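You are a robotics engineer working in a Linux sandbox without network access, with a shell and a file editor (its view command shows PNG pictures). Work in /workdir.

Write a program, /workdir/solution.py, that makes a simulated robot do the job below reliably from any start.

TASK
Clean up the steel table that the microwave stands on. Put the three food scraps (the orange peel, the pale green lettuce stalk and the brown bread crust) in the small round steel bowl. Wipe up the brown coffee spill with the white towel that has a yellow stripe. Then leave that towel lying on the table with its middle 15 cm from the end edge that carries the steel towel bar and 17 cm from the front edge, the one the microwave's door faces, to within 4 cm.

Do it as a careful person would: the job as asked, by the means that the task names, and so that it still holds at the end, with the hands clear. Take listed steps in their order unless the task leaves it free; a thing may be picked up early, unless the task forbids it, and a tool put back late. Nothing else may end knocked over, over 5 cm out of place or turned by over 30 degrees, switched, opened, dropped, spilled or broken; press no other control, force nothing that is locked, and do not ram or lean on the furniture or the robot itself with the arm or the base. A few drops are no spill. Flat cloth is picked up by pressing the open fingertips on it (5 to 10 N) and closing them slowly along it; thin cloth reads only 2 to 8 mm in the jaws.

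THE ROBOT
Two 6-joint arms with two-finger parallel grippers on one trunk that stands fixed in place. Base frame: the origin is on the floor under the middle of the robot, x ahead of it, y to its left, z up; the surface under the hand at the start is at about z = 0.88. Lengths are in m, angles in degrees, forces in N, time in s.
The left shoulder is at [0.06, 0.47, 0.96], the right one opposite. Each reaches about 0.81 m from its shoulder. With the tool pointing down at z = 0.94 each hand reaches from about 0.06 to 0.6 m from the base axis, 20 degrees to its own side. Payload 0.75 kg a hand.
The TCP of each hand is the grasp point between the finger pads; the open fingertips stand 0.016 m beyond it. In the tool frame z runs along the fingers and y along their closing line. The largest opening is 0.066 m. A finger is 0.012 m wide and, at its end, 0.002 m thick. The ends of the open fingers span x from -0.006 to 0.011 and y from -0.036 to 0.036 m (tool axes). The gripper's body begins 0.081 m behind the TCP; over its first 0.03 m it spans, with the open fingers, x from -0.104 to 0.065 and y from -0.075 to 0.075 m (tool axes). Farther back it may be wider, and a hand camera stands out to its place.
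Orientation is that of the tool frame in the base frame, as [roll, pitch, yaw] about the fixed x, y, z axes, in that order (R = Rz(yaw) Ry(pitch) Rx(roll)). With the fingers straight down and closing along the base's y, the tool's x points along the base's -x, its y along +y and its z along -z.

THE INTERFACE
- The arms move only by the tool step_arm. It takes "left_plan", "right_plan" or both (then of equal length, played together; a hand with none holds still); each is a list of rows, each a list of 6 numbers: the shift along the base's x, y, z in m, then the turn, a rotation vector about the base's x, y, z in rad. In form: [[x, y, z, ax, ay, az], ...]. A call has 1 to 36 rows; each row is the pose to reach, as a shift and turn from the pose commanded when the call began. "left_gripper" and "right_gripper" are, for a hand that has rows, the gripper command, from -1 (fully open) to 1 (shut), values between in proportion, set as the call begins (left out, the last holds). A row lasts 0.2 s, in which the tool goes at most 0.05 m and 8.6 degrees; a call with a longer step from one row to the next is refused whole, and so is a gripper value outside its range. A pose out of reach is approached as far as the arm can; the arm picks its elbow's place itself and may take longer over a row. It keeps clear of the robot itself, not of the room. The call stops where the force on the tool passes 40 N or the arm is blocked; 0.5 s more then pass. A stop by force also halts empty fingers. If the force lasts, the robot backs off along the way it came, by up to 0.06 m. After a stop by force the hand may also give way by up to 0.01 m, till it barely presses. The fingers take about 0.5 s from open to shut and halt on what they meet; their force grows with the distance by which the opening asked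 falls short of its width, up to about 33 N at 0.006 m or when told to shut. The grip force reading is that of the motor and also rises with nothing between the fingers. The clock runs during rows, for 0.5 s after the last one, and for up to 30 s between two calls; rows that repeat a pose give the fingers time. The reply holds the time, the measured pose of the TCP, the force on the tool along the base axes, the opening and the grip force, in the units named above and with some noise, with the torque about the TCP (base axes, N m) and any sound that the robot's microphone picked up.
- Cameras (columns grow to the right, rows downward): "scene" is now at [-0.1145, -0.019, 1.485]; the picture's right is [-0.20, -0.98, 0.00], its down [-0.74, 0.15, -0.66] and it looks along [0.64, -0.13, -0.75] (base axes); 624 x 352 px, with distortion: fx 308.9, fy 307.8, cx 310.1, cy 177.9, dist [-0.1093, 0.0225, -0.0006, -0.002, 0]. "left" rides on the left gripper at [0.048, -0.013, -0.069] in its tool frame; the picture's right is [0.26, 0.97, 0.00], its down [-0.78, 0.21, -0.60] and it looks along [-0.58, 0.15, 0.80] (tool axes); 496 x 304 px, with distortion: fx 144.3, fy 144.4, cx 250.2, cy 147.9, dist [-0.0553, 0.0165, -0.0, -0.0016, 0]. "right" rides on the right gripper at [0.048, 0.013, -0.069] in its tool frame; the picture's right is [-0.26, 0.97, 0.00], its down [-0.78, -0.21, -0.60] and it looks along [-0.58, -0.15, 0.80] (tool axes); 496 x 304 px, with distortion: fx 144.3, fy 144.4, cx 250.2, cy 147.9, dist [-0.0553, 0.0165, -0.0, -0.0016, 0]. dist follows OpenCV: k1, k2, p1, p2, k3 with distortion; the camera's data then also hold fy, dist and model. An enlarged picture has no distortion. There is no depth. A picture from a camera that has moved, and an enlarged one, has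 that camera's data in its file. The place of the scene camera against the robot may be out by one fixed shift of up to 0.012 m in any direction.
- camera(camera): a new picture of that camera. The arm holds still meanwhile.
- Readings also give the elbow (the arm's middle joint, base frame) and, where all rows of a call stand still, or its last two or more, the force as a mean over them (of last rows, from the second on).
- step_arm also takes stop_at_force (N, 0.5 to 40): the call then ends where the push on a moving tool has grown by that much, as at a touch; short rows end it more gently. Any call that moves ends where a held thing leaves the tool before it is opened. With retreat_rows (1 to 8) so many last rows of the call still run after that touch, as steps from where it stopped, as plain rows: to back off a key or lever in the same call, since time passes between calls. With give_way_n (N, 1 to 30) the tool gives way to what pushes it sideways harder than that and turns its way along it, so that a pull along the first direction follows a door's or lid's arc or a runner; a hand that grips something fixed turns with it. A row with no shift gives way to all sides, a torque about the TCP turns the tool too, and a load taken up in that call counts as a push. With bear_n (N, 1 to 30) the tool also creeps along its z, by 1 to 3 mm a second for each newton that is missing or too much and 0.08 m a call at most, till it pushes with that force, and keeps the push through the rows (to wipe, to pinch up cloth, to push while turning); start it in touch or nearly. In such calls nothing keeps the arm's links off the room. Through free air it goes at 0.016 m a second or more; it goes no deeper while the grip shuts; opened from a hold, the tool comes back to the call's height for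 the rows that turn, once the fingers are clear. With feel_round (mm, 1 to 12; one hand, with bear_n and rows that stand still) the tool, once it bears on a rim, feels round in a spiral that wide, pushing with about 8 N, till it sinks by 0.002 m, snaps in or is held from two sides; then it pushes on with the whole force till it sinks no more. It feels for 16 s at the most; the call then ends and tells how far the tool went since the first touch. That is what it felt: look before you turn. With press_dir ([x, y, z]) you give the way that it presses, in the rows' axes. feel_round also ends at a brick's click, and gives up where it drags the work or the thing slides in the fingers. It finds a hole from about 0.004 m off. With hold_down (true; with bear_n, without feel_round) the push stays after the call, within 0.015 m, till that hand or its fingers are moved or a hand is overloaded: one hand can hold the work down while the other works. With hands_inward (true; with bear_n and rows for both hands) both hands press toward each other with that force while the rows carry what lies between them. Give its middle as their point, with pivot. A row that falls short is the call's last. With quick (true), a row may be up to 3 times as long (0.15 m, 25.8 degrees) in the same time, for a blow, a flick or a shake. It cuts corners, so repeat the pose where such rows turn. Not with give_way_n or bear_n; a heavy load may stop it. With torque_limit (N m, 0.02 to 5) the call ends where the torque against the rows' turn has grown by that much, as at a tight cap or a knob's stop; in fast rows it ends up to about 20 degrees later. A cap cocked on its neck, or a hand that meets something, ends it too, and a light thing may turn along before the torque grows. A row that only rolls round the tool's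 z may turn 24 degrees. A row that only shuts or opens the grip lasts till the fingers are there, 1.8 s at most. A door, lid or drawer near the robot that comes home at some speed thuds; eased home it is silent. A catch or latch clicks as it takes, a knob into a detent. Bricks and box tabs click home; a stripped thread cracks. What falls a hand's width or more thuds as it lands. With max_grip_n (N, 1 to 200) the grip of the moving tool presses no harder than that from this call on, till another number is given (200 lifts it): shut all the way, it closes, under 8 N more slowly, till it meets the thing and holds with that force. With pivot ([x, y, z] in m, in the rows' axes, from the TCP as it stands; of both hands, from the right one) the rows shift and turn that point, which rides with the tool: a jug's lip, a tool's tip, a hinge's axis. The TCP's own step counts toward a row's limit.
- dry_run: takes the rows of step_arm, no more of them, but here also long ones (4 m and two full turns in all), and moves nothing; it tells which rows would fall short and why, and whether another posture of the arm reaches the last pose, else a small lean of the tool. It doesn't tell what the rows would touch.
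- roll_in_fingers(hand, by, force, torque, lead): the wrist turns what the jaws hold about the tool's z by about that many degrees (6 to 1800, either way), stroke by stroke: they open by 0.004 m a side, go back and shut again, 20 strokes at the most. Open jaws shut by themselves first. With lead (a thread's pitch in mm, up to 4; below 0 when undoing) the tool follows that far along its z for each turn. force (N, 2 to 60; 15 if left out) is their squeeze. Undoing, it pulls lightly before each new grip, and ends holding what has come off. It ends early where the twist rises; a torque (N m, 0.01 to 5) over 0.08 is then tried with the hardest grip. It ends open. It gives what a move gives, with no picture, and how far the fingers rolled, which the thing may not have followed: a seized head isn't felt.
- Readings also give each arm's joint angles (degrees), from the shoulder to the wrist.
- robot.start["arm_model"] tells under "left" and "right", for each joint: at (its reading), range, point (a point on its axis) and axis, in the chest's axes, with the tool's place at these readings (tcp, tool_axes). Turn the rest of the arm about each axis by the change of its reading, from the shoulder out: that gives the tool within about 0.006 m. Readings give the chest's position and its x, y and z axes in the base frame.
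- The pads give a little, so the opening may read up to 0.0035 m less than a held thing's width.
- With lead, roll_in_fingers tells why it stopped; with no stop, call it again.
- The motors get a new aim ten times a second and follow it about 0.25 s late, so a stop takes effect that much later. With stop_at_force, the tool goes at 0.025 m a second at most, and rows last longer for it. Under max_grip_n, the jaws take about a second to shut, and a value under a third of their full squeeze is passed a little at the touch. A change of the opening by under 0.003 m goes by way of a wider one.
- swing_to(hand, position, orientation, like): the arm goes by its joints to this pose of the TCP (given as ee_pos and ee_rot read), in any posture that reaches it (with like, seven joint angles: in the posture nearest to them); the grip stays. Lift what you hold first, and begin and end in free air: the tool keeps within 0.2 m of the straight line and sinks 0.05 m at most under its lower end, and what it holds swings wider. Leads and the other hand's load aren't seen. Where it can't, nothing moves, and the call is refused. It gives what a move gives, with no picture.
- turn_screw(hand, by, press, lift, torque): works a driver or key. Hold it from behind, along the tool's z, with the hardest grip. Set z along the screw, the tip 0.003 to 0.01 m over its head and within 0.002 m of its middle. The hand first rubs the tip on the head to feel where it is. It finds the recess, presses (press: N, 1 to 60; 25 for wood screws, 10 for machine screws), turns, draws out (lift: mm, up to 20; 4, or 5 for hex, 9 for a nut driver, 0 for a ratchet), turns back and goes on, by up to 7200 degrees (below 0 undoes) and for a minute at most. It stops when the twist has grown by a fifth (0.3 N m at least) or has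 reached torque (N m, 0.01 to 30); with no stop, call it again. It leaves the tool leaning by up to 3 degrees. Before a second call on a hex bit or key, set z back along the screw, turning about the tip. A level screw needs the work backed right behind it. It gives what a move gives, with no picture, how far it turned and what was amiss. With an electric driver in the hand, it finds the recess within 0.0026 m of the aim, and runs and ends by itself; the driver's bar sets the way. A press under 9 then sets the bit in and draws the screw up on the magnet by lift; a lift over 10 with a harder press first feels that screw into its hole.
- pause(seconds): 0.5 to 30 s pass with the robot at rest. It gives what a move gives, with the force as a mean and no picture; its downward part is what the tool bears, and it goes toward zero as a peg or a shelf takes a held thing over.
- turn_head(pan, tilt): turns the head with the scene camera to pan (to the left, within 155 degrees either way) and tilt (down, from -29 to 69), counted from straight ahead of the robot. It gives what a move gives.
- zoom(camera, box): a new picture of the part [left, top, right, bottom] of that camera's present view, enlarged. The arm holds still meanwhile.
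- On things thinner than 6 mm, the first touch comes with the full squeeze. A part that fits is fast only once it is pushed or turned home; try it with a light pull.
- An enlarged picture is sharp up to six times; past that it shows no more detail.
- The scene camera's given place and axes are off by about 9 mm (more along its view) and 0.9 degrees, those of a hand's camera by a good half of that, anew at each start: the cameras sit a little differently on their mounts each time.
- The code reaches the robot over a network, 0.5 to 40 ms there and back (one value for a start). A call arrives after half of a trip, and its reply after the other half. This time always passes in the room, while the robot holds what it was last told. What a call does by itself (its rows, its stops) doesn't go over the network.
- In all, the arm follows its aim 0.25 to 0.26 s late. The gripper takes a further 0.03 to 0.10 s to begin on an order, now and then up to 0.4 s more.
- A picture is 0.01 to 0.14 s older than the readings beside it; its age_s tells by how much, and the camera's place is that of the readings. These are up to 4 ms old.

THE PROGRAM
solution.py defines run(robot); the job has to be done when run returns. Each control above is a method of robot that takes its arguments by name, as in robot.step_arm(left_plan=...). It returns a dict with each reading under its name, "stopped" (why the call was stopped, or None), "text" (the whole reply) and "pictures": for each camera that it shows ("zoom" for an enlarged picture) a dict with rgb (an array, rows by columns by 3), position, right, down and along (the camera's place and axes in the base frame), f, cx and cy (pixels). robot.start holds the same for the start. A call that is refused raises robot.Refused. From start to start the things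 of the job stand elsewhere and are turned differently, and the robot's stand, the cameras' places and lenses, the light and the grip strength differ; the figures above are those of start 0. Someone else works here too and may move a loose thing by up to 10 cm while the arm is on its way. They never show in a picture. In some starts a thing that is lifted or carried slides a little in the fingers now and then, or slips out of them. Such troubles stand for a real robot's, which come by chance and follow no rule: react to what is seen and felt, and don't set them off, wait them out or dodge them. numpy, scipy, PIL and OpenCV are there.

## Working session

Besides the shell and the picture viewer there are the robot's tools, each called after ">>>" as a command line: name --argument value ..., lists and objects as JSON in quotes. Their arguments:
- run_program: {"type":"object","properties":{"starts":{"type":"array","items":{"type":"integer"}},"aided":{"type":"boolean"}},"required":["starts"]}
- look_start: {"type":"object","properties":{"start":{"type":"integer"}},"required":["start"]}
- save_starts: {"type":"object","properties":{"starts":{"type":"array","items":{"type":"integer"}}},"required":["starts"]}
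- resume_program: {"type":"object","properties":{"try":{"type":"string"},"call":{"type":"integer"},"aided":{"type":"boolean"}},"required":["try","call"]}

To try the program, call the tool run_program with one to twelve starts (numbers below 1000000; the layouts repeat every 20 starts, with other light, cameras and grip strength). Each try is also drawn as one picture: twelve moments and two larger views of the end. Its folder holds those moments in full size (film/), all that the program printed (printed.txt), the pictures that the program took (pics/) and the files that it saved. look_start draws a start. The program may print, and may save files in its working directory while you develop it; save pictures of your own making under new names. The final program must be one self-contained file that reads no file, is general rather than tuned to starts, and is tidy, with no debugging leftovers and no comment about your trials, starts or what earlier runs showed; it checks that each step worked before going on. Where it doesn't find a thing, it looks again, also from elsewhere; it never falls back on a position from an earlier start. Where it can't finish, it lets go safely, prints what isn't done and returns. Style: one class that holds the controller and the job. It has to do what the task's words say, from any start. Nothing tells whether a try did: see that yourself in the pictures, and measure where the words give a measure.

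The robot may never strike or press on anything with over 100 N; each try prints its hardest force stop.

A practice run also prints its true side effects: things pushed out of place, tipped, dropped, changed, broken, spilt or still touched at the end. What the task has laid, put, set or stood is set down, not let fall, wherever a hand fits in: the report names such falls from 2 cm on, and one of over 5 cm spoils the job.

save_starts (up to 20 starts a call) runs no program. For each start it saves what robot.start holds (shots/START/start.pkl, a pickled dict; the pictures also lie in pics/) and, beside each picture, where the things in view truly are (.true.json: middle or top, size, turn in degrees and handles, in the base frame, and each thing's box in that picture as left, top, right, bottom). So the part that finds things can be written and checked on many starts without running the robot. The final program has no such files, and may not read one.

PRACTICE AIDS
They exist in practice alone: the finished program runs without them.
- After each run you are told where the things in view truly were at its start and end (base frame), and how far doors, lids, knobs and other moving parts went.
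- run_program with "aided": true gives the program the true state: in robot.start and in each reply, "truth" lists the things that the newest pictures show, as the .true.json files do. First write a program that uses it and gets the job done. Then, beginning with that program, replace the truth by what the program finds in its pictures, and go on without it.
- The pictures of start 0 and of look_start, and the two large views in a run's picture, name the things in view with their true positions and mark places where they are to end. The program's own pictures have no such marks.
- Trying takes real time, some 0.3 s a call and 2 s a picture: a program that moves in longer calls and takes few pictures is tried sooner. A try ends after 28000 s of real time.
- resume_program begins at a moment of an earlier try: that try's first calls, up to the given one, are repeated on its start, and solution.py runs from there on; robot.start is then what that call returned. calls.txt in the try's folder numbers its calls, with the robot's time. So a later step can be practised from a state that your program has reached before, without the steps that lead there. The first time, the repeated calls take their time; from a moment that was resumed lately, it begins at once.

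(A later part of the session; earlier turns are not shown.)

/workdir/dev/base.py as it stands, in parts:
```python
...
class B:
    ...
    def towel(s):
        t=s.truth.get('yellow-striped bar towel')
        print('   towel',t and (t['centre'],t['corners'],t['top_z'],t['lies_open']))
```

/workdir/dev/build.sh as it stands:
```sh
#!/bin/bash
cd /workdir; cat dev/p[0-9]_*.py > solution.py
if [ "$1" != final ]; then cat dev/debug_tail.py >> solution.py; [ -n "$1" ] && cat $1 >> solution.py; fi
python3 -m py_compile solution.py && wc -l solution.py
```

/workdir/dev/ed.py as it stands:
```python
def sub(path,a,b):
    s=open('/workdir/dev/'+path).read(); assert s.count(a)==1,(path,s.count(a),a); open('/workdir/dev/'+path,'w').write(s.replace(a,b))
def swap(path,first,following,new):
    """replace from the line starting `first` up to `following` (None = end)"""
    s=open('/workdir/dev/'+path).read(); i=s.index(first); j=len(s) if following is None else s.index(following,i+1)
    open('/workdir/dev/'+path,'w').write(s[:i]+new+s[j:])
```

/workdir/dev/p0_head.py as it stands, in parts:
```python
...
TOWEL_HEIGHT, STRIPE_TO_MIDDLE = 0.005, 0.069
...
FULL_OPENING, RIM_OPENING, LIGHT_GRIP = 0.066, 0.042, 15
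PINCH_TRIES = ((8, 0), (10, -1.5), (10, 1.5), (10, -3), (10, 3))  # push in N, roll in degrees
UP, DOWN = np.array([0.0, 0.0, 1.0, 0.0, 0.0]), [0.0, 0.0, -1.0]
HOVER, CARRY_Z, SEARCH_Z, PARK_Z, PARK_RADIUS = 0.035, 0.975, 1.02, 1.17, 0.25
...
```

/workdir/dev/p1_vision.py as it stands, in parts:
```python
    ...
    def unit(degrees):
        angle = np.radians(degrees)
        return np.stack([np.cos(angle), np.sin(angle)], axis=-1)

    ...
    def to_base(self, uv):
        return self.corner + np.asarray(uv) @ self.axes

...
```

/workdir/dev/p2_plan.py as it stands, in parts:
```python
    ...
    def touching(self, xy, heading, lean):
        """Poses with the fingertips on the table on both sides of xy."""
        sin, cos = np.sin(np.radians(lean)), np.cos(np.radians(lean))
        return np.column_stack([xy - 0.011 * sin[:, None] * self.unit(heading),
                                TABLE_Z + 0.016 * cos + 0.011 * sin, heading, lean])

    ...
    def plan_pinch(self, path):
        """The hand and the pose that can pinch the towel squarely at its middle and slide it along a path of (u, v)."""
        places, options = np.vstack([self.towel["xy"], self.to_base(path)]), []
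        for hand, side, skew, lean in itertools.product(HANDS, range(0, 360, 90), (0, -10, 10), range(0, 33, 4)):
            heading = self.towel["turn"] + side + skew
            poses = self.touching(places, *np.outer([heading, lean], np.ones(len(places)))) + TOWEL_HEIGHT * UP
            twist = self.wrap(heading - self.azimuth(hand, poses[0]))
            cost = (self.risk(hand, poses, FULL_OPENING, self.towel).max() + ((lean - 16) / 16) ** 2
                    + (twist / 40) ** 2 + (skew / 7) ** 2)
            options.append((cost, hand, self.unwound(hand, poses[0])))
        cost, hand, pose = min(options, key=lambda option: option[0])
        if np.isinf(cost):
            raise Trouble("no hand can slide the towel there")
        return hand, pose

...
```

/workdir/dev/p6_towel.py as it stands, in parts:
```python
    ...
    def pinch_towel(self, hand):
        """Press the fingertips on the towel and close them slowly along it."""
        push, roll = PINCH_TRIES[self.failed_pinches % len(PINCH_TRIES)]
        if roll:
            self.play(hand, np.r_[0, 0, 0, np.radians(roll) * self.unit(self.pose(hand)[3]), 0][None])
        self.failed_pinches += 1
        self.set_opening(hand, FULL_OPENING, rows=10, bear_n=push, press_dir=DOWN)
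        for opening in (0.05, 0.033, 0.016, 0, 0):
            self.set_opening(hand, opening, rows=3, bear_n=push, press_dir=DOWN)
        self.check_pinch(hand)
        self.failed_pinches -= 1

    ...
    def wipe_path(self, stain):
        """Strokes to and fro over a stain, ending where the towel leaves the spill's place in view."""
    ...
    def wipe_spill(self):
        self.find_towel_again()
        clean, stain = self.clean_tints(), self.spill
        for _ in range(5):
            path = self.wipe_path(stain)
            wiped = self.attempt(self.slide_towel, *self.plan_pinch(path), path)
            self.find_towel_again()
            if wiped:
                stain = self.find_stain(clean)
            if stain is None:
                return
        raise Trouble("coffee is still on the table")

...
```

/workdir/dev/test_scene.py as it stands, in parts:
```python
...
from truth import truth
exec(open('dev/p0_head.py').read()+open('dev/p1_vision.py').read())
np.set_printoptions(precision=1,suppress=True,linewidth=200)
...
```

```bash
cd /workdir && cp -r dev /tmp/dev_bak_033 && python3 - <<'EOF'
import sys
sys.path.insert(0,'dev')
from ed import sub
sub('dev/p0_head.py', '''PINCH_TRIES = ((8, 0), (10, -1.5), (10, 1.5), (10, -3), (10, 3))  # push in N, roll in degrees
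''', '''# Ways to pinch the towel, one after the other: push in N, roll in degrees, shift along and across the heading.
PINCHES = ((8, 0, 0, 0), (10, 0, 0.012, 0.005), (10, 0, -0.01, -0.008), (10, -1.5, 0.012, -0.008),
           (10, 1.5, -0.01, 0.008))
''')
sub('dev/p6_towel.py', '''        push, roll = PINCH_TRIES[self.failed_pinches % len(PINCH_TRIES)]
''', '''        push, roll = PINCHES[self.failed_pinches % len(PINCHES)][:2]
''')
sub('dev/p2_plan.py', '''        places, options = np.vstack([self.towel["xy"], self.to_base(path)]), []
''', '''        places, options = np.vstack([self.towel["xy"], self.to_base(path)]), []
        shift = PINCHES[self.failed_pinches % len(PINCHES)][2:]
''')
sub('dev/p2_plan.py', '''            poses = self.touching(places, *np.outer([heading, lean], np.ones(len(places)))) + TOWEL_HEIGHT * UP
''', '''            poses = self.touching(places + shift @ self.unit(heading + np.array([0, 90])),
                                  *np.outer([heading, lean], np.ones(len(places)))) + TOWEL_HEIGHT * UP
''')
sub('dev/p6_towel.py', '''        for _ in range(5):
            path = self.wipe_path(stain)''', '''        for _ in range(8):
            path = self.wipe_path(stain)''')
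EOF
sed -n '/def find_scraps/,/def box_gap/p' dev/p1_vision.py | head -150; dev/build.sh
```

```text
    def find_scraps(self, pic, hidden=False):
        """Scraps as rectangles around their lit tops, outside the hidden part of the picture."""
        red, green, blue = self.balanced(pic)
        hidden = np.broadcast_to(hidden, red.shape)
        cut = cv2.dilate(np.pad(hidden, 1, constant_values=True).astype(np.uint8), np.ones((5, 5)))[1:-1, 1:-1] > 0
        pale_green, warm = self.food_colours(pic)
        found = []
        for mask, shade in itertools.product((pale_green | warm, pale_green, warm), (0.62, 0.3, 0.8)):
            for blob in self.blobs(self.opened(mask & ~hidden), 40):
                top = self.opened(blob & (green > shade * np.percentile(green[blob], 75)))
                if top.sum() < 30:
                    continue
                outline = self.outline_on_plane(pic, top, TABLE_Z + SCRAP_HEIGHT - 0.003)
                middle, size, turn = cv2.minAreaRect(outline)
                pallor = np.median(blue[top] / (green[top] + 1))
                stripe = pallor < 0.27 and np.median(green[top] / red[top]) > 0.85
                if (self.on_table(middle, -0.02) and not stripe and 0.01 < min(size) < 0.055
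                        and 0.024 < max(size) < 0.075 and cv2.contourArea(outline) > 0.68 * size[0] * size[1]
                        and all(np.linalg.norm(other["xy"] - middle) > 0.022 for other in found)):
                    found.append({"xy": np.array(middle), "turn": turn + 90 * (size[1] > size[0]),
                                  "size": np.sort(size)[::-1] + 0.002, "whole": not (blob & cut).any(),
                                  "whitish": pallor > 0.84})
        return found

    @staticmethod
    def strip_through(places):
        """The length and middle of a strip of places, and the directions along and across it."""
        along, across = np.linalg.eigh(np.cov(places.T))[1].T[::-1]
        middle = places.mean(axis=0)
        ends = np.percentile((places - middle) @ along, [0.5, 99.5])
        return ends[1] - ends[0], middle + along * ends.mean(), along, across

    def find_stripe(self, pic):
        """The longest yellow strip on the table, with the pieces that ripples and folds have cut off from it."""
        red, green, blue = self.balanced(pic)
        yellow = (blue < 0.36 * green) & (green > 0.76 * red) & (green < 1.1 * red) & (green > 70)
        pieces = [self.on_plane(pic, self.pixels_of(blob & yellow), TABLE_Z + 0.007)
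                  for blob in self.blobs(cv2.dilate(yellow.astype(np.uint8), np.ones((5, 5))), 60)]
        strips = [(self.strip_through(piece), piece) for piece in pieces if self.on_table(piece.mean(axis=0), -0.02)]
        strips = [(strip, piece) for strip, piece in strips if strip[0] < 0.3]
        if not strips:
            return None
        length, middle, along, across = max((strip for strip, _ in strips), key=lambda strip: strip[0])
        aside, least = (0.035, 0.08) if length > 0.065 else (TOWEL_SIZE[0], 0.14)
        reach = [max(TOWEL_SIZE[0] + 0.02 - length / 2, length / 2), aside]
        stripe = self.strip_through(np.vstack([
            piece for _, piece in strips
            if np.all(np.percentile(abs((piece - middle) @ np.array([along, across]).T), 80, axis=0) < reach)]))
        return stripe if least < stripe[0] < max(length, TOWEL_SIZE[0]) + 0.04 else None

    def find_towel(self, pic):
        """The towel's middle and turn, from its stripe and the side on which the cloth lies."""
        stripe = self.find_stripe(pic)
        if stripe is None:
            return None
        _, middle, along, across = stripe
        white = np.min(self.balanced(pic), axis=0)

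        def likeness(side):
            patch = self.grid(np.linspace(-0.06, 0.06, 15), np.linspace(0.025, 0.125, 15))
            places = middle + patch @ np.array([along, side * across])
            view, seen = self.sample(pic, white, places, TABLE_Z + 0.005)
            level = np.percentile(view * seen * self.on_table(places), [15, 85])
            known = self.towel_side is not None and side * across @ self.towel_side > 0.5
            return known, 2 * level[0] - level[1]

        self.towel_side = inward = max((1, -1), key=likeness) * across
        return {"xy": middle + STRIPE_TO_MIDDLE * inward, "turn": self.bearing(along), "inward": inward,
                "size": TOWEL_SIZE}

    def find_spill(self, pic):
        """The outline, in (u, v), of the largest dark brown patch on the table."""
        red, green, blue = self.balanced(pic)
        brown = (blue < 0.3 * red - 1) & (green < 0.6 * red) & (red > 12)
        best = (0.0006, None)
        for blob in self.blobs(self.opened(brown), 60):
            places = self.on_plane(pic, self.pixels_of(blob), TABLE_Z).astype(np.float32)
            outline = cv2.convexHull(places)[:, 0]
            area = cv2.contourArea(outline)
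            if self.on_table(outline).all() and best[0] < area < 0.03:
                best = (area, self.to_table(outline))
        return best[1]
1540 solution.pyTraceback (most recent call last):
  File "<stdin>", line 4, in <module>
  File "/workdir/dev/ed.py", line 2, in sub
    s=open('/workdir/dev/'+path).read(); assert s.count(a)==1,(path,s.count(a),a); open('/workdir/dev/'+path,'w').write(s.replace(a,b))
      ~~~~^^^^^^^^^^^^^^^^^^^^^^
FileNotFoundError: [Errno 2] No such file or directory: '/workdir/dev/dev/p0_head.py'
```

```bash
cd /workdir && python3 - <<'EOF'
import sys
sys.path.insert(0,'dev')
from ed import sub
sub('p0_head.py', '''PINCH_TRIES = ((8, 0), (10, -1.5), (10, 1.5), (10, -3), (10, 3))  # push in N, roll in degrees
''', '''# Ways to pinch the towel, one after the other: push in N, roll in degrees, shift along and across the heading.
PINCHES = ((8, 0, 0, 0), (10, 0, 0.012, 0.005), (10, 0, -0.01, -0.008), (10, -1.5, 0.012, -0.008),
           (10, 1.5, -0.01, 0.008))
''')
sub('p6_towel.py', '''        push, roll = PINCH_TRIES[self.failed_pinches % len(PINCH_TRIES)]
''', '''        push, roll = PINCHES[self.failed_pinches % len(PINCHES)][:2]
''')
sub('p2_plan.py', '''        places, options = np.vstack([self.towel["xy"], self.to_base(path)]), []
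''', '''        places, options = np.vstack([self.towel["xy"], self.to_base(path)]), []
        shift = PINCHES[self.failed_pinches % len(PINCHES)][2:]
''')
sub('p2_plan.py', '''            poses = self.touching(places, *np.outer([heading, lean], np.ones(len(places)))) + TOWEL_HEIGHT * UP
''', '''            poses = self.touching(places + shift @ self.unit(heading + np.array([0, 90])),
                                  *np.outer([heading, lean], np.ones(len(places)))) + TOWEL_HEIGHT * UP
''')
sub('p6_towel.py', '''        for _ in range(5):
            path = self.wipe_path(stain)''', '''        for _ in range(8):
            path = self.wipe_path(stain)''')
EOF
dev/build.sh; awk 'length>120' dev/p[0-9]_*.py; grep -n PINCH dev/p[0-9]_*.py; cat dev/towel_err.py dev/ends.py
```

```text
1544 solution.py
dev/p0_head.py:35:PINCHES = ((8, 0, 0, 0), (10, 0, 0.012, 0.005), (10, 0, -0.01, -0.008), (10, -1.5, 0.012, -0.008),
dev/p2_plan.py:263:        shift = PINCHES[self.failed_pinches % len(PINCHES)][2:]
dev/p6_towel.py:16:        push, roll = PINCHES[self.failed_pinches % len(PINCHES)][:2]
import sys,re; sys.path.insert(0,'dev')
from util import *
from truth import truth
for r in sorted(sum((glob.glob(f'runs/{a}_start*') for a in sys.argv[1:]),[])):
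    if not os.path.exists(r+'/log.txt'): continue
    L=open(r+'/log.txt').read().split('\n'); T=truth(int(r.split('start')[1])); A=np.array([T['u'],T['v']])
    m=[l for l in L if l.startswith('locate_table')]
    if not m or not any(l.startswith('pinch_towel') for l in L): continue
    nums=[float(x) for x in re.findall(r'-?\d+\.\d+',m[0])]; corner=np.array(nums[:2]); v=np.array(nums[2:4]); axes=np.array([[-v[1],v[0]],v])
    he=np.zeros(2); row=[]; tr=None; k=0; last=None
    for l in L:
        if l.startswith('check_scrap') and 'TROUBLE' not in l: he=np.array(eval(l[l.rindex('['):]))
        if l.startswith('switch_to'): he=he+np.array(eval(l[l.rindex('['):]))
        mm=re.search(r"'yellow', \[([-0-9.]+), ([-0-9.]+), ([-0-9.]+)",l)
        if mm: tr=np.array([float(mm.group(1)),float(mm.group(2))])
        if l.startswith('pinch_towel [') : k+=1
        if l.startswith('survey'):
            mm=re.search(r"\{'xy': \[([-0-9.]+), ([-0-9.]+)\], 'turn': ([-0-9.]+), 'size': \[0.18",l)
            if mm and tr is not None:
                p=(np.array([float(mm.group(1)),float(mm.group(2))])-corner-he)@axes.T; t=(tr-T['corner'])@A.T
                s=f"{k}: true-goal {((t-[0.15,0.17])*1e3).round().astype(int)} seen-true {((p+[0.008,0.002]-t)*1e3).round().astype(int)} a{(float(mm.group(3))-np.degrees(np.arctan2(v[1],v[0]))+45)%90-45:.0f}"
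                s=re.sub(r'\[ +','[',re.sub(r' +',' ',s))
                if row and last==k: row[-1]=s
                else: row.append(s)
                last=k
    print(r[5:],' | '.join(x.split('seen-true')[1] if x.startswith('0:') else x for x in row))
import sys,glob,re,cv2,numpy as np
run=sys.argv[1]; ims=[]
for d in sorted(glob.glob(f'/workdir/runs/{run}_start*')):
    L=open(d+'/log.txt').read().split('\n')
    z=[int(l.split()[0][1:]) for l in L if re.match(r"  #\d+ zoom \{'camera': 'scene'",l)]
    im=cv2.resize(cv2.imread(f'{d}/c{z[-3]:03d}_zoom.png'),(400,260)); cv2.putText(im,d.split('start')[-1],(5,20),0,0.7,(255,0,255),2); ims.append(im)
while len(ims)%4: ims.append(ims[0]*0)
cv2.imwrite('/tmp/v.png',np.vstack([np.hstack(ims[i:i+4]) for i in range(0,len(ims),4)]))
```

>>> run_program --starts '[510,508,308,512,513,514,515,516,517,518,519,530]' --aided true

```text
start 510: the program ran to its end; ended at 535 s after 317 calls; force stops 2, the hardest at 40 N; side effects: none; picture: runs/033_start510/film.png
truly, at the start (base frame, m): orange peel middle [0.456, -0.047, 0.887], turned 62.0 degrees; soup bowl middle [0.68, 0.178, 0.906], turned 100.0 degrees; lettuce stalk middle [0.409, -0.011, 0.888], turned 33.0 degrees; bread crust middle [0.665, -0.175, 0.889], turned -60.0 degrees; yellow-striped bar towel middle [0.39, -0.173, 0.884], its own corners [[0.38, -0.058, 0.881], [0.374, -0.063, 0.883], [0.379, -0.067, 0.884], [0.385, -0.068, 0.885]], 26% lying open; microwave time dial middle [0.724, -0.142, 1.037], turned to 0.0 degrees (shut 0.0, open 330.0)
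truly, at the end (base frame, m): orange peel middle [0.68, 0.177, 0.894], turned 66.0 degrees; soup bowl middle [0.672, 0.179, 0.906], turned 99.0 degrees; lettuce stalk middle [0.653, 0.188, 0.908], turned 154.0 degrees; bread crust middle [0.656, 0.184, 0.926], turned 58.0 degrees; yellow-striped bar towel middle [0.44, -0.176, 0.884], its own corners [[0.451, -0.063, 0.881], [0.444, -0.066, 0.882], [0.448, -0.071, 0.884], [0.445, -0.073, 0.886]], 27% lying open; microwave table top [0.798, -0.147, 0.88], turned -135.0 degrees
truly, parts that move: microwave time dial turns from 0 (shut) to 330 (open) degrees: 0 at the start, 0 to 0 on the way, 0 at the end; microwave start button slides from 0 (shut) to 2 (open) mm: -0 at the start, -0 to -0 on the way, -0 at the end; microwave stop button slides from 0 (shut) to 2 (open) mm: -0 at the start, -0 to -0 on the way, -0 at the end; microwave door turns from 0 (shut) to 100 (open) degrees: 0 at the start, 0 to 0 on the way, 0 at the end; microwave turntable turns from 0 (shut) to 90 (open) degrees: 0 at the start, 0 to 0 on the way, 0 at the end
Looking again, because the fingers closed on nothing.
Looking again, because a scrap is no longer where it was.
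Looking again, because the fingers touched something above the table.
Looking again, because the fingers touched something above the table.
Done: putting the scraps in the bowl.
Done: leaving the bowl in its place.
Done: wiping up the spill.
Done: laying the towel in its place.
real 1189 sim 534.6 calls 317

start 508: the program ran to its end; ended at 485 s after 323 calls; force stops 0; side effects: none; picture: runs/033_start508/film.png
truly, at the start (base frame, m): orange peel middle [0.404, -0.235, 0.887], turned -167.0 degrees; soup bowl middle [0.304, -0.04, 0.906], turned -156.0 degrees; lettuce stalk middle [0.309, -0.296, 0.888], turned -7.0 degrees; bread crust middle [0.482, -0.102, 0.889], turned -34.0 degrees; yellow-striped bar towel middle [0.348, -0.397, 0.884], its own corners [[0.26, -0.323, 0.881], [0.259, -0.33, 0.883], [0.265, -0.33, 0.884], [0.271, -0.326, 0.885]], 26% lying open; oil bottle lid middle [0.43, 0.53, 1.083], turned -90.0 degrees; hot sauce bottle lid middle [0.5, 0.43, 1.083], turned -90.0 degrees; oil bottle middle [0.43, 0.53, 0.984], turned -90.0 degrees; hot sauce bottle middle [0.5, 0.43, 0.984], turned -90.0 degrees; dip cup middle [0.37, 0.7, 0.898], turned -90.0 degrees; microwave time dial middle [0.563, -0.138, 1.037], turned to 0.0 degrees (shut 0.0, open 330.0); microwave start button middle [0.572, -0.16, 0.929], slid to -0.0 (shut 0.0, open 0.002); dip cup middle [0.37, 0.8, 0.898], turned -90.0 degrees; microwave stop button middle [0.572, -0.116, 0.929], slid to -0.0 (shut 0.0, open 0.002); microwave door middle [0.588, 0.106, 1.031], turned to 0.0 degrees (shut 0.0, open 100.0)
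truly, at the end (base frame, m): orange peel middle [0.314, -0.012, 0.9], turned -122.0 degrees; soup bowl middle [0.302, -0.034, 0.906], turned -153.0 degrees; lettuce stalk middle [0.308, -0.03, 0.915], turned 128.0 degrees; bread crust middle [0.286, -0.049, 0.901], turned -33.0 degrees; yellow-striped bar towel middle [0.411, -0.366, 0.885], its own corners [[0.322, -0.285, 0.881], [0.325, -0.312, 0.883], [0.331, -0.309, 0.888], [0.33, -0.32, 0.891]], 30% lying open; oil bottle lid middle [0.43, 0.53, 1.083], turned -90.0 degrees; dip cup middle [0.37, 0.7, 0.898], turned -90.0 degrees; oil bottle middle [0.43, 0.53, 0.984], turned -90.0 degrees; dip cup middle [0.37, 0.9, 0.898], turned -90.0 degrees; hot sauce bottle lid middle [0.5, 0.43, 1.083], turned -90.0 degrees
truly, parts that move: microwave time dial turns from 0 (shut) to 330 (open) degrees: 0 at the start, 0 to 0 on the way, 0 at the end; microwave start button slides from 0 (shut) to 2 (open) mm: -0 at the start, -0 to -0 on the way, -0 at the end; microwave stop button slides from 0 (shut) to 2 (open) mm: -0 at the start, -0 to -0 on the way, -0 at the end; microwave door turns from 0 (shut) to 100 (open) degrees: 0 at the start, 0 to 0 on the way, 0 at the end; microwave turntable turns from 0 (shut) to 90 (open) degrees: 0 at the start, 0 to 0 on the way, 0 at the end
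Done: putting the scraps in the bowl.
Done: leaving the bowl in its place.
Looking again, because the towel is not between the fingers.
Done: wiping up the spill.
Done: laying the towel in its place.
real 1164 sim 484.5 calls 323

start 308: the program ran to its end; ended at 458 s after 301 calls; force stops 0; side effects: none; picture: runs/033_start308/film.png
truly, at the start (base frame, m): orange peel middle [0.404, -0.235, 0.887], turned -167.0 degrees; soup bowl middle [0.304, -0.04, 0.906], turned -156.0 degrees; lettuce stalk middle [0.309, -0.296, 0.888], turned -7.0 degrees; bread crust middle [0.482, -0.102, 0.889], turned -34.0 degrees; yellow-striped bar towel middle [0.348, -0.397, 0.884], its own corners [[0.26, -0.323, 0.881], [0.259, -0.33, 0.883], [0.265, -0.33, 0.884], [0.271, -0.326, 0.885]], 26% lying open; oil bottle lid middle [0.43, 0.53, 1.083], turned -90.0 degrees; hot sauce bottle lid middle [0.5, 0.43, 1.083], turned -90.0 degrees; oil bottle middle [0.43, 0.53, 0.984], turned -90.0 degrees; hot sauce bottle middle [0.5, 0.43, 0.984], turned -90.0 degrees; dip cup middle [0.37, 0.7, 0.898], turned -90.0 degrees; dip cup middle [0.37, 0.8, 0.898], turned -90.0 degrees; microwave door middle [0.588, 0.106, 1.031], turned to 0.0 degrees (shut 0.0, open 100.0); microwave time dial middle [0.563, -0.138, 1.037], turned to 0.0 degrees (shut 0.0, open 330.0); microwave start button middle [0.572, -0.16, 0.929], slid to -0.0 (shut 0.0, open 0.002)
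truly, at the end (base frame, m): orange peel middle [0.314, -0.025, 0.897], turned -121.0 degrees; soup bowl middle [0.307, -0.035, 0.906], turned -158.0 degrees; lettuce stalk middle [0.314, -0.02, 0.913], turned 2.0 degrees; bread crust middle [0.292, -0.066, 0.907], turned -29.0 degrees; yellow-striped bar towel middle [0.41, -0.36, 0.885], its own corners [[0.326, -0.285, 0.881], [0.326, -0.29, 0.883], [0.333, -0.289, 0.884], [0.332, -0.291, 0.885]], 28% lying open; oil bottle lid middle [0.43, 0.53, 1.083], turned -90.0 degrees; dip cup middle [0.37, 0.7, 0.898], turned -90.0 degrees; oil bottle middle [0.43, 0.53, 0.984], turned -90.0 degrees; dip cup middle [0.37, 0.9, 0.898], turned -90.0 degrees; hot sauce bottle lid middle [0.5, 0.43, 1.083], turned -90.0 degrees
truly, parts that move: microwave door turns from 0 (shut) to 100 (open) degrees: 0 at the start, 0 to 0 on the way, 0 at the end; microwave time dial turns from 0 (shut) to 330 (open) degrees: 0 at the start, 0 to 0 on the way, 0 at the end; microwave start button slides from 0 (shut) to 2 (open) mm: -0 at the start, -0 to -0 on the way, -0 at the end; microwave stop button slides from 0 (shut) to 2 (open) mm: -0 at the start, -0 to -0 on the way, -0 at the end; microwave turntable turns from 0 (shut) to 90 (open) degrees: 0 at the start, 0 to 0 on the way, 0 at the end
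Looking again, because a scrap is no longer where it was.
Looking again, because a scrap is no longer where it was.
Done: putting the scraps in the bowl.
Done: leaving the bowl in its place.
Looking again, because the towel is not between the fingers.
Done: wiping up the spill.
Done: laying the towel in its place.
real 1099 sim 458.2 calls 301

start 512: the program ran to its end; ended at 349 s after 215 calls; force stops 0; side effects: none; picture: runs/033_start512/film.png
truly, at the start (base frame, m): orange peel middle [0.319, -0.197, 0.887], turned -8.0 degrees; soup bowl middle [0.467, 0.045, 0.906], turned 169.0 degrees; lettuce stalk middle [0.402, -0.209, 0.888], turned -24.0 degrees; bread crust middle [0.56, -0.131, 0.889], turned 134.0 degrees; yellow-striped bar towel middle [0.398, -0.347, 0.884], its own corners [[0.31, -0.273, 0.881], [0.309, -0.28, 0.883], [0.315, -0.28, 0.884], [0.32, -0.276, 0.885]], 26% lying open; oil bottle lid middle [0.48, 0.58, 1.083], turned -90.0 degrees; hot sauce bottle lid middle [0.55, 0.48, 1.083], turned -90.0 degrees; oil bottle middle [0.48, 0.58, 0.984], turned -90.0 degrees; hot sauce bottle middle [0.55, 0.48, 0.984], turned -90.0 degrees; dip cup middle [0.42, 0.75, 0.898], turned -90.0 degrees; microwave time dial middle [0.613, -0.089, 1.037], turned to 0.0 degrees (shut 0.0, open 330.0); microwave door middle [0.638, 0.156, 1.031], turned to 0.0 degrees (shut 0.0, open 100.0); microwave start button middle [0.622, -0.111, 0.929], slid to -0.0 (shut 0.0, open 0.002); dip cup middle [0.42, 0.85, 0.898], turned -90.0 degrees; microwave stop button middle [0.622, -0.067, 0.929], slid to -0.0 (shut 0.0, open 0.002)
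truly, at the end (base frame, m): orange peel middle [0.458, 0.025, 0.914], turned 28.0 degrees; soup bowl middle [0.477, 0.042, 0.906], turned 175.0 degrees; lettuce stalk middle [0.485, 0.024, 0.913], turned 61.0 degrees; bread crust middle [0.483, 0.05, 0.896], turned 145.0 degrees; yellow-striped bar towel middle [0.44, -0.302, 0.884], its own corners [[0.384, -0.2, 0.881], [0.383, -0.205, 0.883], [0.388, -0.207, 0.884], [0.385, -0.222, 0.886]], 27% lying open; oil bottle lid middle [0.48, 0.58, 1.083], turned -90.0 degrees; dip cup middle [0.42, 0.75, 0.898], turned -90.0 degrees; oil bottle middle [0.48, 0.58, 0.984], turned -90.0 degrees
truly, parts that move: microwave time dial turns from 0 (shut) to 330 (open) degrees: 0 at the start, 0 to 0 on the way, 0 at the end; microwave door turns from 0 (shut) to 100 (open) degrees: 0 at the start, 0 to 0 on the way, 0 at the end; microwave start button slides from 0 (shut) to 2 (open) mm: -0 at the start, -0 to -0 on the way, -0 at the end; microwave stop button slides from 0 (shut) to 2 (open) mm: -0 at the start, -0 to -0 on the way, -0 at the end; microwave turntable turns from 0 (shut) to 90 (open) degrees: 0 at the start, 0 to 0 on the way, 0 at the end
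Done: putting the scraps in the bowl.
Done: leaving the bowl in its place.
Done: wiping up the spill.
Done: laying the towel in its place.
real 888 sim 348.6 calls 215

start 513: the program ran to its end; ended at 323 s after 203 calls; force stops 0; side effects: none; picture: runs/033_start513/film.png
truly, at the start (base frame, m): orange peel middle [0.331, -0.182, 0.887], turned 97.0 degrees; soup bowl middle [0.463, 0.097, 0.906], turned -38.0 degrees; lettuce stalk middle [0.463, -0.119, 0.888], turned -30.0 degrees; bread crust middle [0.434, -0.04, 0.889], turned -55.0 degrees; yellow-striped bar towel middle [0.398, -0.347, 0.884], its own corners [[0.31, -0.273, 0.881], [0.309, -0.28, 0.883], [0.315, -0.28, 0.884], [0.32, -0.276, 0.885]], 26% lying open; microwave table top [0.668, -0.04, 0.88], turned -90.0 degrees; oil bottle lid middle [0.48, 0.58, 1.083], turned -90.0 degrees; hot sauce bottle lid middle [0.55, 0.48, 1.083], turned -90.0 degrees; oil bottle middle [0.48, 0.58, 0.984], turned -90.0 degrees; hot sauce bottle middle [0.55, 0.48, 0.984], turned -90.0 degrees; dip cup middle [0.42, 0.75, 0.898], turned -90.0 degrees; microwave time dial middle [0.613, -0.089, 1.037], turned to 0.0 degrees (shut 0.0, open 330.0)
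truly, at the end (base frame, m): orange peel middle [0.49, 0.098, 0.912], turned -168.0 degrees; soup bowl middle [0.465, 0.092, 0.906], turned -56.0 degrees; lettuce stalk middle [0.451, 0.076, 0.903], turned -44.0 degrees; bread crust middle [0.471, 0.099, 0.896], turned -44.0 degrees; yellow-striped bar towel middle [0.447, -0.304, 0.884], its own corners [[0.372, -0.216, 0.881], [0.37, -0.225, 0.883], [0.377, -0.224, 0.884], [0.381, -0.225, 0.886]], 26% lying open; microwave table top [0.668, -0.04, 0.88], turned -90.0 degrees; oil bottle lid middle [0.48, 0.58, 1.083], turned -90.0 degrees; dip cup middle [0.42, 0.75, 0.898], turned -90.0 degrees; oil bottle middle [0.48, 0.58, 0.984], turned -90.0 degrees; dip cup middle [0.42, 0.85, 0.898], turned -90.0 degrees
truly, parts that move: microwave time dial turns from 0 (shut) to 330 (open) degrees: 0 at the start, 0 to 0 on the way, 0 at the end; microwave start button slides from 0 (shut) to 2 (open) mm: -0 at the start, -0 to -0 on the way, -0 at the end; microwave stop button slides from 0 (shut) to 2 (open) mm: -0 at the start, -0 to -0 on the way, -0 at the end; microwave door turns from 0 (shut) to 100 (open) degrees: 0 at the start, 0 to 0 on the way, 0 at the end; microwave turntable turns from 0 (shut) to 90 (open) degrees: 0 at the start, 0 to 0 on the way, 0 at the end
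Done: putting the scraps in the bowl.
Done: leaving the bowl in its place.
Done: wiping up the spill.
Done: laying the towel in its place.
real 838 sim 322.4 calls 203

start 514: the program ran to its end; ended at 396 s after 232 calls; force stops 1, the hardest at 40 N; side effects: none; picture: runs/033_start514/film.png
truly, at the start (base frame, m): orange peel middle [0.305, -0.16, 0.887], turned -102.0 degrees; soup bowl middle [0.33, 0.182, 0.906], turned -15.0 degrees; lettuce stalk middle [0.401, -0.151, 0.888], turned 160.0 degrees; bread crust middle [0.462, 0.084, 0.889], turned -137.0 degrees; yellow-striped bar towel middle [0.348, -0.297, 0.884], its own corners [[0.26, -0.223, 0.881], [0.259, -0.23, 0.883], [0.265, -0.23, 0.884], [0.27, -0.226, 0.885]], 26% lying open; oil bottle lid middle [0.43, 0.63, 1.083], turned -90.0 degrees; hot sauce bottle lid middle [0.5, 0.53, 1.083], turned -90.0 degrees; oil bottle middle [0.43, 0.63, 0.984], turned -90.0 degrees; hot sauce bottle middle [0.5, 0.53, 0.984], turned -90.0 degrees; microwave time dial middle [0.563, -0.039, 1.037], turned to 0.0 degrees (shut 0.0, open 330.0); microwave door middle [0.588, 0.206, 1.031], turned to 0.0 degrees (shut 0.0, open 100.0); dip cup middle [0.37, 0.8, 0.898], turned -90.0 degrees; microwave start button middle [0.572, -0.061, 0.929], slid to -0.0 (shut 0.0, open 0.002)
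truly, at the end (base frame, m): orange peel middle [0.336, 0.205, 0.898], turned -38.0 degrees; soup bowl middle [0.331, 0.188, 0.906], turned -15.0 degrees; lettuce stalk middle [0.309, 0.179, 0.911], turned 95.0 degrees; bread crust middle [0.35, 0.175, 0.91], turned 139.0 degrees; yellow-striped bar towel middle [0.394, -0.255, 0.886], its own corners [[0.315, -0.172, 0.881], [0.312, -0.187, 0.883], [0.319, -0.181, 0.885], [0.329, -0.174, 0.885]], 26% lying open; oil bottle lid middle [0.43, 0.63, 1.083], turned -90.0 degrees; oil bottle middle [0.43, 0.63, 0.984], turned -90.0 degrees; hot sauce bottle lid middle [0.5, 0.53, 1.083], turned -90.0 degrees; hot sauce bottle middle [0.5, 0.53, 0.984], turned -90.0 degrees
truly, parts that move: microwave time dial turns from 0 (shut) to 330 (open) degrees: 0 at the start, 0 to 0 on the way, 0 at the end; microwave door turns from 0 (shut) to 100 (open) degrees: 0 at the start, 0 to 0 on the way, 0 at the end; microwave start button slides from 0 (shut) to 2 (open) mm: -0 at the start, -0 to -0 on the way, -0 at the end; microwave stop button slides from 0 (shut) to 2 (open) mm: -0 at the start, -0 to -0 on the way, -0 at the end; microwave turntable turns from 0 (shut) to 90 (open) degrees: 0 at the start, 0 to 0 on the way, 0 at the end
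Looking again, because a scrap is no longer where it was.
Looking again, because a scrap is no longer where it was.
Done: putting the scraps in the bowl.
Done: leaving the bowl in its place.
Done: wiping up the spill.
Done: laying the towel in its place.
real 913 sim 395.7 calls 232

start 515: the program ran to its end; ended at 339 s after 217 calls; force stops 0; side effects: none; picture: runs/033_start515/film.png
truly, at the start (base frame, m): orange peel middle [0.461, -0.085, 0.887], turned -104.0 degrees; soup bowl middle [0.6, 0.012, 0.906], turned -61.0 degrees; lettuce stalk middle [0.616, -0.17, 0.888], turned -140.0 degrees; bread crust middle [0.667, -0.339, 0.889], turned -121.0 degrees; yellow-striped bar towel middle [0.39, -0.244, 0.884], its own corners [[0.38, -0.129, 0.881], [0.374, -0.133, 0.883], [0.379, -0.137, 0.884], [0.385, -0.139, 0.885]], 26% lying open; microwave time dial middle [0.724, -0.213, 1.037], turned to 0.0 degrees (shut 0.0, open 330.0); microwave start button middle [0.715, -0.235, 0.929], slid to -0.0 (shut 0.0, open 0.002)
truly, at the end (base frame, m): orange peel middle [0.586, 0.006, 0.91], turned -143.0 degrees; soup bowl middle [0.6, 0.01, 0.906], turned -64.0 degrees; lettuce stalk middle [0.597, 0.017, 0.895], turned -147.0 degrees; bread crust middle [0.63, 0.019, 0.915], turned -65.0 degrees; yellow-striped bar towel middle [0.444, -0.24, 0.885], its own corners [[0.445, -0.13, 0.881], [0.439, -0.136, 0.883], [0.458, -0.145, 0.884], [0.465, -0.149, 0.886]], 24% lying open
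truly, parts that move: microwave time dial turns from 0 (shut) to 330 (open) degrees: 0 at the start, 0 to 0 on the way, 0 at the end; microwave start button slides from 0 (shut) to 2 (open) mm: -0 at the start, -0 to -0 on the way, -0 at the end; microwave stop button slides from 0 (shut) to 2 (open) mm: -0 at the start, -0 to -0 on the way, -0 at the end; microwave door turns from 0 (shut) to 100 (open) degrees: 0 at the start, 0 to 0 on the way, 0 at the end; microwave turntable turns from 0 (shut) to 90 (open) degrees: 0 at the start, 0 to 0 on the way, 0 at the end
Done: putting the scraps in the bowl.
Done: leaving the bowl in its place.
Done: wiping up the spill.
Done: laying the towel in its place.
real 876 sim 338.7 calls 217

start 516: the program ran to its end; ended at 342 s after 212 calls; force stops 0; side effects: none; picture: runs/033_start516/film.png
truly, at the start (base frame, m): orange peel middle [0.407, -0.118, 0.887], turned -179.0 degrees; soup bowl middle [0.308, 0.057, 0.906], turned -103.0 degrees; lettuce stalk middle [0.378, -0.236, 0.888], turned -109.0 degrees; bread crust middle [0.473, 0.064, 0.889], turned -37.0 degrees; yellow-striped bar towel middle [0.348, -0.397, 0.884], its own corners [[0.26, -0.323, 0.881], [0.259, -0.33, 0.883], [0.265, -0.33, 0.884], [0.27, -0.326, 0.885]], 26% lying open; oil bottle lid middle [0.43, 0.53, 1.083], turned -90.0 degrees; hot sauce bottle lid middle [0.5, 0.43, 1.083], turned -90.0 degrees; oil bottle middle [0.43, 0.53, 0.984], turned -90.0 degrees; hot sauce bottle middle [0.5, 0.43, 0.984], turned -90.0 degrees; dip cup middle [0.37, 0.7, 0.898], turned -90.0 degrees; microwave time dial middle [0.563, -0.139, 1.037], turned to 0.0 degrees (shut 0.0, open 330.0); microwave start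 button middle [0.572, -0.161, 0.929], slid to -0.0 (shut 0.0, open 0.002); microwave stop button middle [0.572, -0.117, 0.929], slid to -0.0 (shut 0.0, open 0.002); dip cup middle [0.37, 0.8, 0.898], turned -90.0 degrees; microwave door middle [0.588, 0.106, 1.031], turned to 0.0 degrees (shut 0.0, open 100.0)
truly, at the end (base frame, m): orange peel middle [0.293, 0.037, 0.914], turned -135.0 degrees; soup bowl middle [0.311, 0.054, 0.906], turned -102.0 degrees; lettuce stalk middle [0.323, 0.069, 0.913], turned -129.0 degrees; bread crust middle [0.316, 0.047, 0.896], turned -59.0 degrees; yellow-striped bar towel middle [0.395, -0.347, 0.884], its own corners [[0.337, -0.246, 0.881], [0.335, -0.252, 0.883], [0.342, -0.252, 0.883], [0.324, -0.28, 0.885]], 26% lying open; oil bottle lid middle [0.43, 0.53, 1.083], turned -90.0 degrees; dip cup middle [0.37, 0.7, 0.898], turned -90.0 degrees; dip cup middle [0.37, 0.8, 0.898], turned -90.0 degrees; oil bottle middle [0.43, 0.53, 0.984], turned -90.0 degrees
truly, parts that move: microwave time dial turns from 0 (shut) to 330 (open) degrees: 0 at the start, 0 to 0 on the way, 0 at the end; microwave start button slides from 0 (shut) to 2 (open) mm: -0 at the start, -0 to -0 on the way, -0 at the end; microwave stop button slides from 0 (shut) to 2 (open) mm: -0 at the start, -0 to -0 on the way, -0 at the end; microwave door turns from 0 (shut) to 100 (open) degrees: 0 at the start, 0 to 0 on the way, 0 at the end; microwave turntable turns from 0 (shut) to 90 (open) degrees: 0 at the start, 0 to 0 on the way, 0 at the end
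Done: putting the scraps in the bowl.
Done: leaving the bowl in its place.
Done: wiping up the spill.
Done: laying the towel in its place.
real 868 sim 341.9 calls 212

start 517: the program ran to its end; ended at 427 s after 270 calls; force stops 0; side effects: none; picture: runs/033_start517/film.png
truly, at the start (base frame, m): orange peel middle [0.523, -0.049, 0.887], turned -171.0 degrees; soup bowl middle [0.701, 0.106, 0.906], turned 138.0 degrees; lettuce stalk middle [0.528, -0.137, 0.888], turned 31.0 degrees; bread crust middle [0.721, -0.148, 0.889], turned -41.0 degrees; yellow-striped bar towel middle [0.425, -0.208, 0.884], its own corners [[0.415, -0.094, 0.881], [0.409, -0.098, 0.883], [0.414, -0.102, 0.884], [0.42, -0.104, 0.885]], 26% lying open; microwave table top [0.833, -0.182, 0.88], turned -135.0 degrees; microwave time dial middle [0.76, -0.178, 1.037], turned to 0.0 degrees (shut 0.0, open 330.0)
truly, at the end (base frame, m): orange peel middle [0.702, 0.113, 0.894], turned -116.0 degrees; soup bowl middle [0.705, 0.108, 0.906], turned 146.0 degrees; lettuce stalk middle [0.688, 0.116, 0.909], turned 151.0 degrees; bread crust middle [0.674, 0.124, 0.925], turned 62.0 degrees; yellow-striped bar towel middle [0.477, -0.216, 0.886], its own corners [[0.484, -0.107, 0.881], [0.478, -0.11, 0.882], [0.482, -0.12, 0.884], [0.474, -0.114, 0.884]], 25% lying open; microwave table top [0.833, -0.182, 0.88], turned -135.0 degrees
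truly, parts that move: microwave time dial turns from 0 (shut) to 330 (open) degrees: 0 at the start, 0 to 0 on the way, 0 at the end; microwave start button slides from 0 (shut) to 2 (open) mm: -0 at the start, -0 to -0 on the way, -0 at the end; microwave stop button slides from 0 (shut) to 2 (open) mm: -0 at the start, -0 to -0 on the way, -0 at the end; microwave door turns from 0 (shut) to 100 (open) degrees: 0 at the start, 0 to 0 on the way, 0 at the end; microwave turntable turns from 0 (shut) to 90 (open) degrees: 0 at the start, 0 to 0 on the way, 0 at the end
Done: putting the scraps in the bowl.
Done: leaving the bowl in its place.
Done: wiping up the spill.
Done: laying the towel in its place.
real 1002 sim 427.1 calls 270

start 518: the program ran to its end; ended at 417 s after 245 calls; force stops 0; side effects: none; picture: runs/033_start518/film.png
truly, at the start (base frame, m): orange peel middle [0.322, -0.192, 0.887], turned 24.0 degrees; soup bowl middle [0.4, 0.09, 0.906], turned 85.0 degrees; lettuce stalk middle [0.406, -0.179, 0.888], turned -43.0 degrees; bread crust middle [0.539, 0.063, 0.889], turned 55.0 degrees; yellow-striped bar towel middle [0.348, -0.297, 0.884], its own corners [[0.26, -0.223, 0.881], [0.259, -0.23, 0.883], [0.265, -0.23, 0.884], [0.271, -0.226, 0.885]], 26% lying open; oil bottle lid middle [0.43, 0.63, 1.083], turned -90.0 degrees; hot sauce bottle lid middle [0.5, 0.53, 1.083], turned -90.0 degrees; oil bottle middle [0.43, 0.63, 0.984], turned -90.0 degrees; hot sauce bottle middle [0.5, 0.53, 0.984], turned -90.0 degrees; microwave door middle [0.588, 0.206, 1.031], turned to 0.0 degrees (shut 0.0, open 100.0); microwave time dial middle [0.563, -0.038, 1.037], turned to 0.0 degrees (shut 0.0, open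 330.0); dip cup middle [0.37, 0.8, 0.898], turned -90.0 degrees
truly, at the end (base frame, m): orange peel middle [0.405, 0.067, 0.906], turned 47.0 degrees; soup bowl middle [0.391, 0.085, 0.906], turned 95.0 degrees; lettuce stalk middle [0.39, 0.084, 0.895], turned 54.0 degrees; bread crust middle [0.39, 0.116, 0.911], turned 7.0 degrees; yellow-striped bar towel middle [0.394, -0.256, 0.885], its own corners [[0.321, -0.162, 0.881], [0.313, -0.185, 0.883], [0.318, -0.185, 0.884], [0.325, -0.183, 0.885]], 26% lying open; oil bottle lid middle [0.43, 0.63, 1.083], turned -90.0 degrees; oil bottle middle [0.43, 0.63, 0.984], turned -90.0 degrees; dip cup middle [0.37, 0.8, 0.898], turned -90.0 degrees; hot sauce bottle lid middle [0.5, 0.53, 1.083], turned -90.0 degrees; dip cup middle [0.37, 0.9, 0.898], turned -90.0 degrees; hot sauce bottle middle [0.5, 0.53, 0.984], turned -90.0 degrees
truly, parts that move: microwave door turns from 0 (shut) to 100 (open) degrees: 0 at the start, 0 to 0 on the way, 0 at the end; microwave time dial turns from 0 (shut) to 330 (open) degrees: 0 at the start, 0 to 0 on the way, 0 at the end; microwave start button slides from 0 (shut) to 2 (open) mm: -0 at the start, -0 to -0 on the way, -0 at the end; microwave stop button slides from 0 (shut) to 2 (open) mm: -0 at the start, -0 to -0 on the way, -0 at the end; microwave turntable turns from 0 (shut) to 90 (open) degrees: 0 at the start, 0 to 0 on the way, 0 at the end
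Done: putting the scraps in the bowl.
Done: leaving the bowl in its place.
Done: wiping up the spill.
Done: laying the towel in its place.
real 979 sim 416.7 calls 245

start 519: the program ran to its end; ended at 427 s after 260 calls; force stops 0; side effects: none; picture: runs/033_start519/film.png
truly, at the start (base frame, m): orange peel middle [0.291, 0.062, 0.887], turned 15.0 degrees; soup bowl middle [0.38, 0.226, 0.906], turned 11.0 degrees; lettuce stalk middle [0.359, 0.015, 0.888], turned 95.0 degrees; bread crust middle [0.427, 0.073, 0.889], turned -164.0 degrees; yellow-striped bar towel middle [0.348, -0.297, 0.884], its own corners [[0.26, -0.223, 0.881], [0.259, -0.23, 0.883], [0.265, -0.23, 0.884], [0.271, -0.226, 0.885]], 26% lying open; microwave time dial middle [0.563, -0.038, 1.037], turned to 0.0 degrees (shut 0.0, open 330.0); microwave door middle [0.588, 0.206, 1.031], turned to 0.0 degrees (shut 0.0, open 100.0); microwave stop button middle [0.572, -0.016, 0.929], slid to -0.0 (shut 0.0, open 0.002); microwave start button middle [0.572, -0.06, 0.929], slid to -0.0 (shut 0.0, open 0.002)
truly, at the end (base frame, m): orange peel middle [0.381, 0.203, 0.917], turned 16.0 degrees; soup bowl middle [0.391, 0.224, 0.906], turned 5.0 degrees; lettuce stalk middle [0.412, 0.212, 0.902], turned 144.0 degrees; bread crust middle [0.376, 0.242, 0.908], turned -130.0 degrees; yellow-striped bar towel middle [0.399, -0.246, 0.885], its own corners [[0.327, -0.154, 0.881], [0.323, -0.167, 0.883], [0.328, -0.168, 0.884], [0.332, -0.169, 0.886]], 27% lying open; oil bottle lid middle [0.43, 0.63, 1.083], turned -90.0 degrees; oil bottle middle [0.43, 0.63, 0.984], turned -90.0 degrees; hot sauce bottle lid middle [0.5, 0.53, 1.083], turned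 -90.0 degrees; hot sauce bottle middle [0.5, 0.53, 0.984], turned -90.0 degrees
truly, parts that move: microwave time dial turns from 0 (shut) to 330 (open) degrees: 0 at the start, 0 to 0 on the way, 0 at the end; microwave door turns from 0 (shut) to 100 (open) degrees: 0 at the start, 0 to 0 on the way, 0 at the end; microwave stop button slides from 0 (shut) to 2 (open) mm: -0 at the start, -0 to -0 on the way, -0 at the end; microwave start button slides from 0 (shut) to 2 (open) mm: -0 at the start, -0 to -0 on the way, -0 at the end; microwave turntable turns from 0 (shut) to 90 (open) degrees: 0 at the start, 0 to 0 on the way, 0 at the end
Looking again, because the fingers closed on nothing.
Done: putting the scraps in the bowl.
Done: leaving the bowl in its place.
Done: wiping up the spill.
Done: laying the towel in its place.
real 988 sim 426.7 calls 260

start 530: the program ran to its end; ended at 389 s after 239 calls; force stops 0; side effects: none; picture: runs/033_start530/film.png
truly, at the start (base frame, m): orange peel middle [0.456, -0.047, 0.887], turned 62.0 degrees; soup bowl middle [0.68, 0.178, 0.906], turned 100.0 degrees; lettuce stalk middle [0.409, -0.011, 0.888], turned 33.0 degrees; bread crust middle [0.665, -0.175, 0.889], turned -60.0 degrees; yellow-striped bar towel middle [0.39, -0.173, 0.884], its own corners [[0.38, -0.058, 0.881], [0.374, -0.063, 0.883], [0.379, -0.067, 0.884], [0.385, -0.068, 0.885]], 26% lying open; microwave time dial middle [0.724, -0.142, 1.037], turned to 0.0 degrees (shut 0.0, open 330.0)
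truly, at the end (base frame, m): orange peel middle [0.681, 0.172, 0.894], turned 64.0 degrees; soup bowl middle [0.674, 0.175, 0.906], turned 99.0 degrees; lettuce stalk middle [0.652, 0.171, 0.909], turned 2.0 degrees; bread crust middle [0.674, 0.206, 0.913], turned 90.0 degrees; yellow-striped bar towel middle [0.449, -0.177, 0.884], its own corners [[0.447, -0.063, 0.881], [0.441, -0.067, 0.882], [0.445, -0.07, 0.884], [0.459, -0.081, 0.886]], 27% lying open; microwave table top [0.798, -0.147, 0.88], turned -135.0 degrees
truly, parts that move: microwave time dial turns from 0 (shut) to 330 (open) degrees: 0 at the start, 0 to 0 on the way, 0 at the end; microwave start button slides from 0 (shut) to 2 (open) mm: -0 at the start, -0 to -0 on the way, -0 at the end; microwave stop button slides from 0 (shut) to 2 (open) mm: -0 at the start, -0 to -0 on the way, -0 at the end; microwave door turns from 0 (shut) to 100 (open) degrees: 0 at the start, 0 to 0 on the way, 0 at the end; microwave turntable turns from 0 (shut) to 90 (open) degrees: 0 at the start, 0 to 0 on the way, 0 at the end
Done: putting the scraps in the bowl.
Done: leaving the bowl in its place.
Done: wiping up the spill.
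Done: laying the towel in its place.
real 916 sim 389.2 calls 239
```

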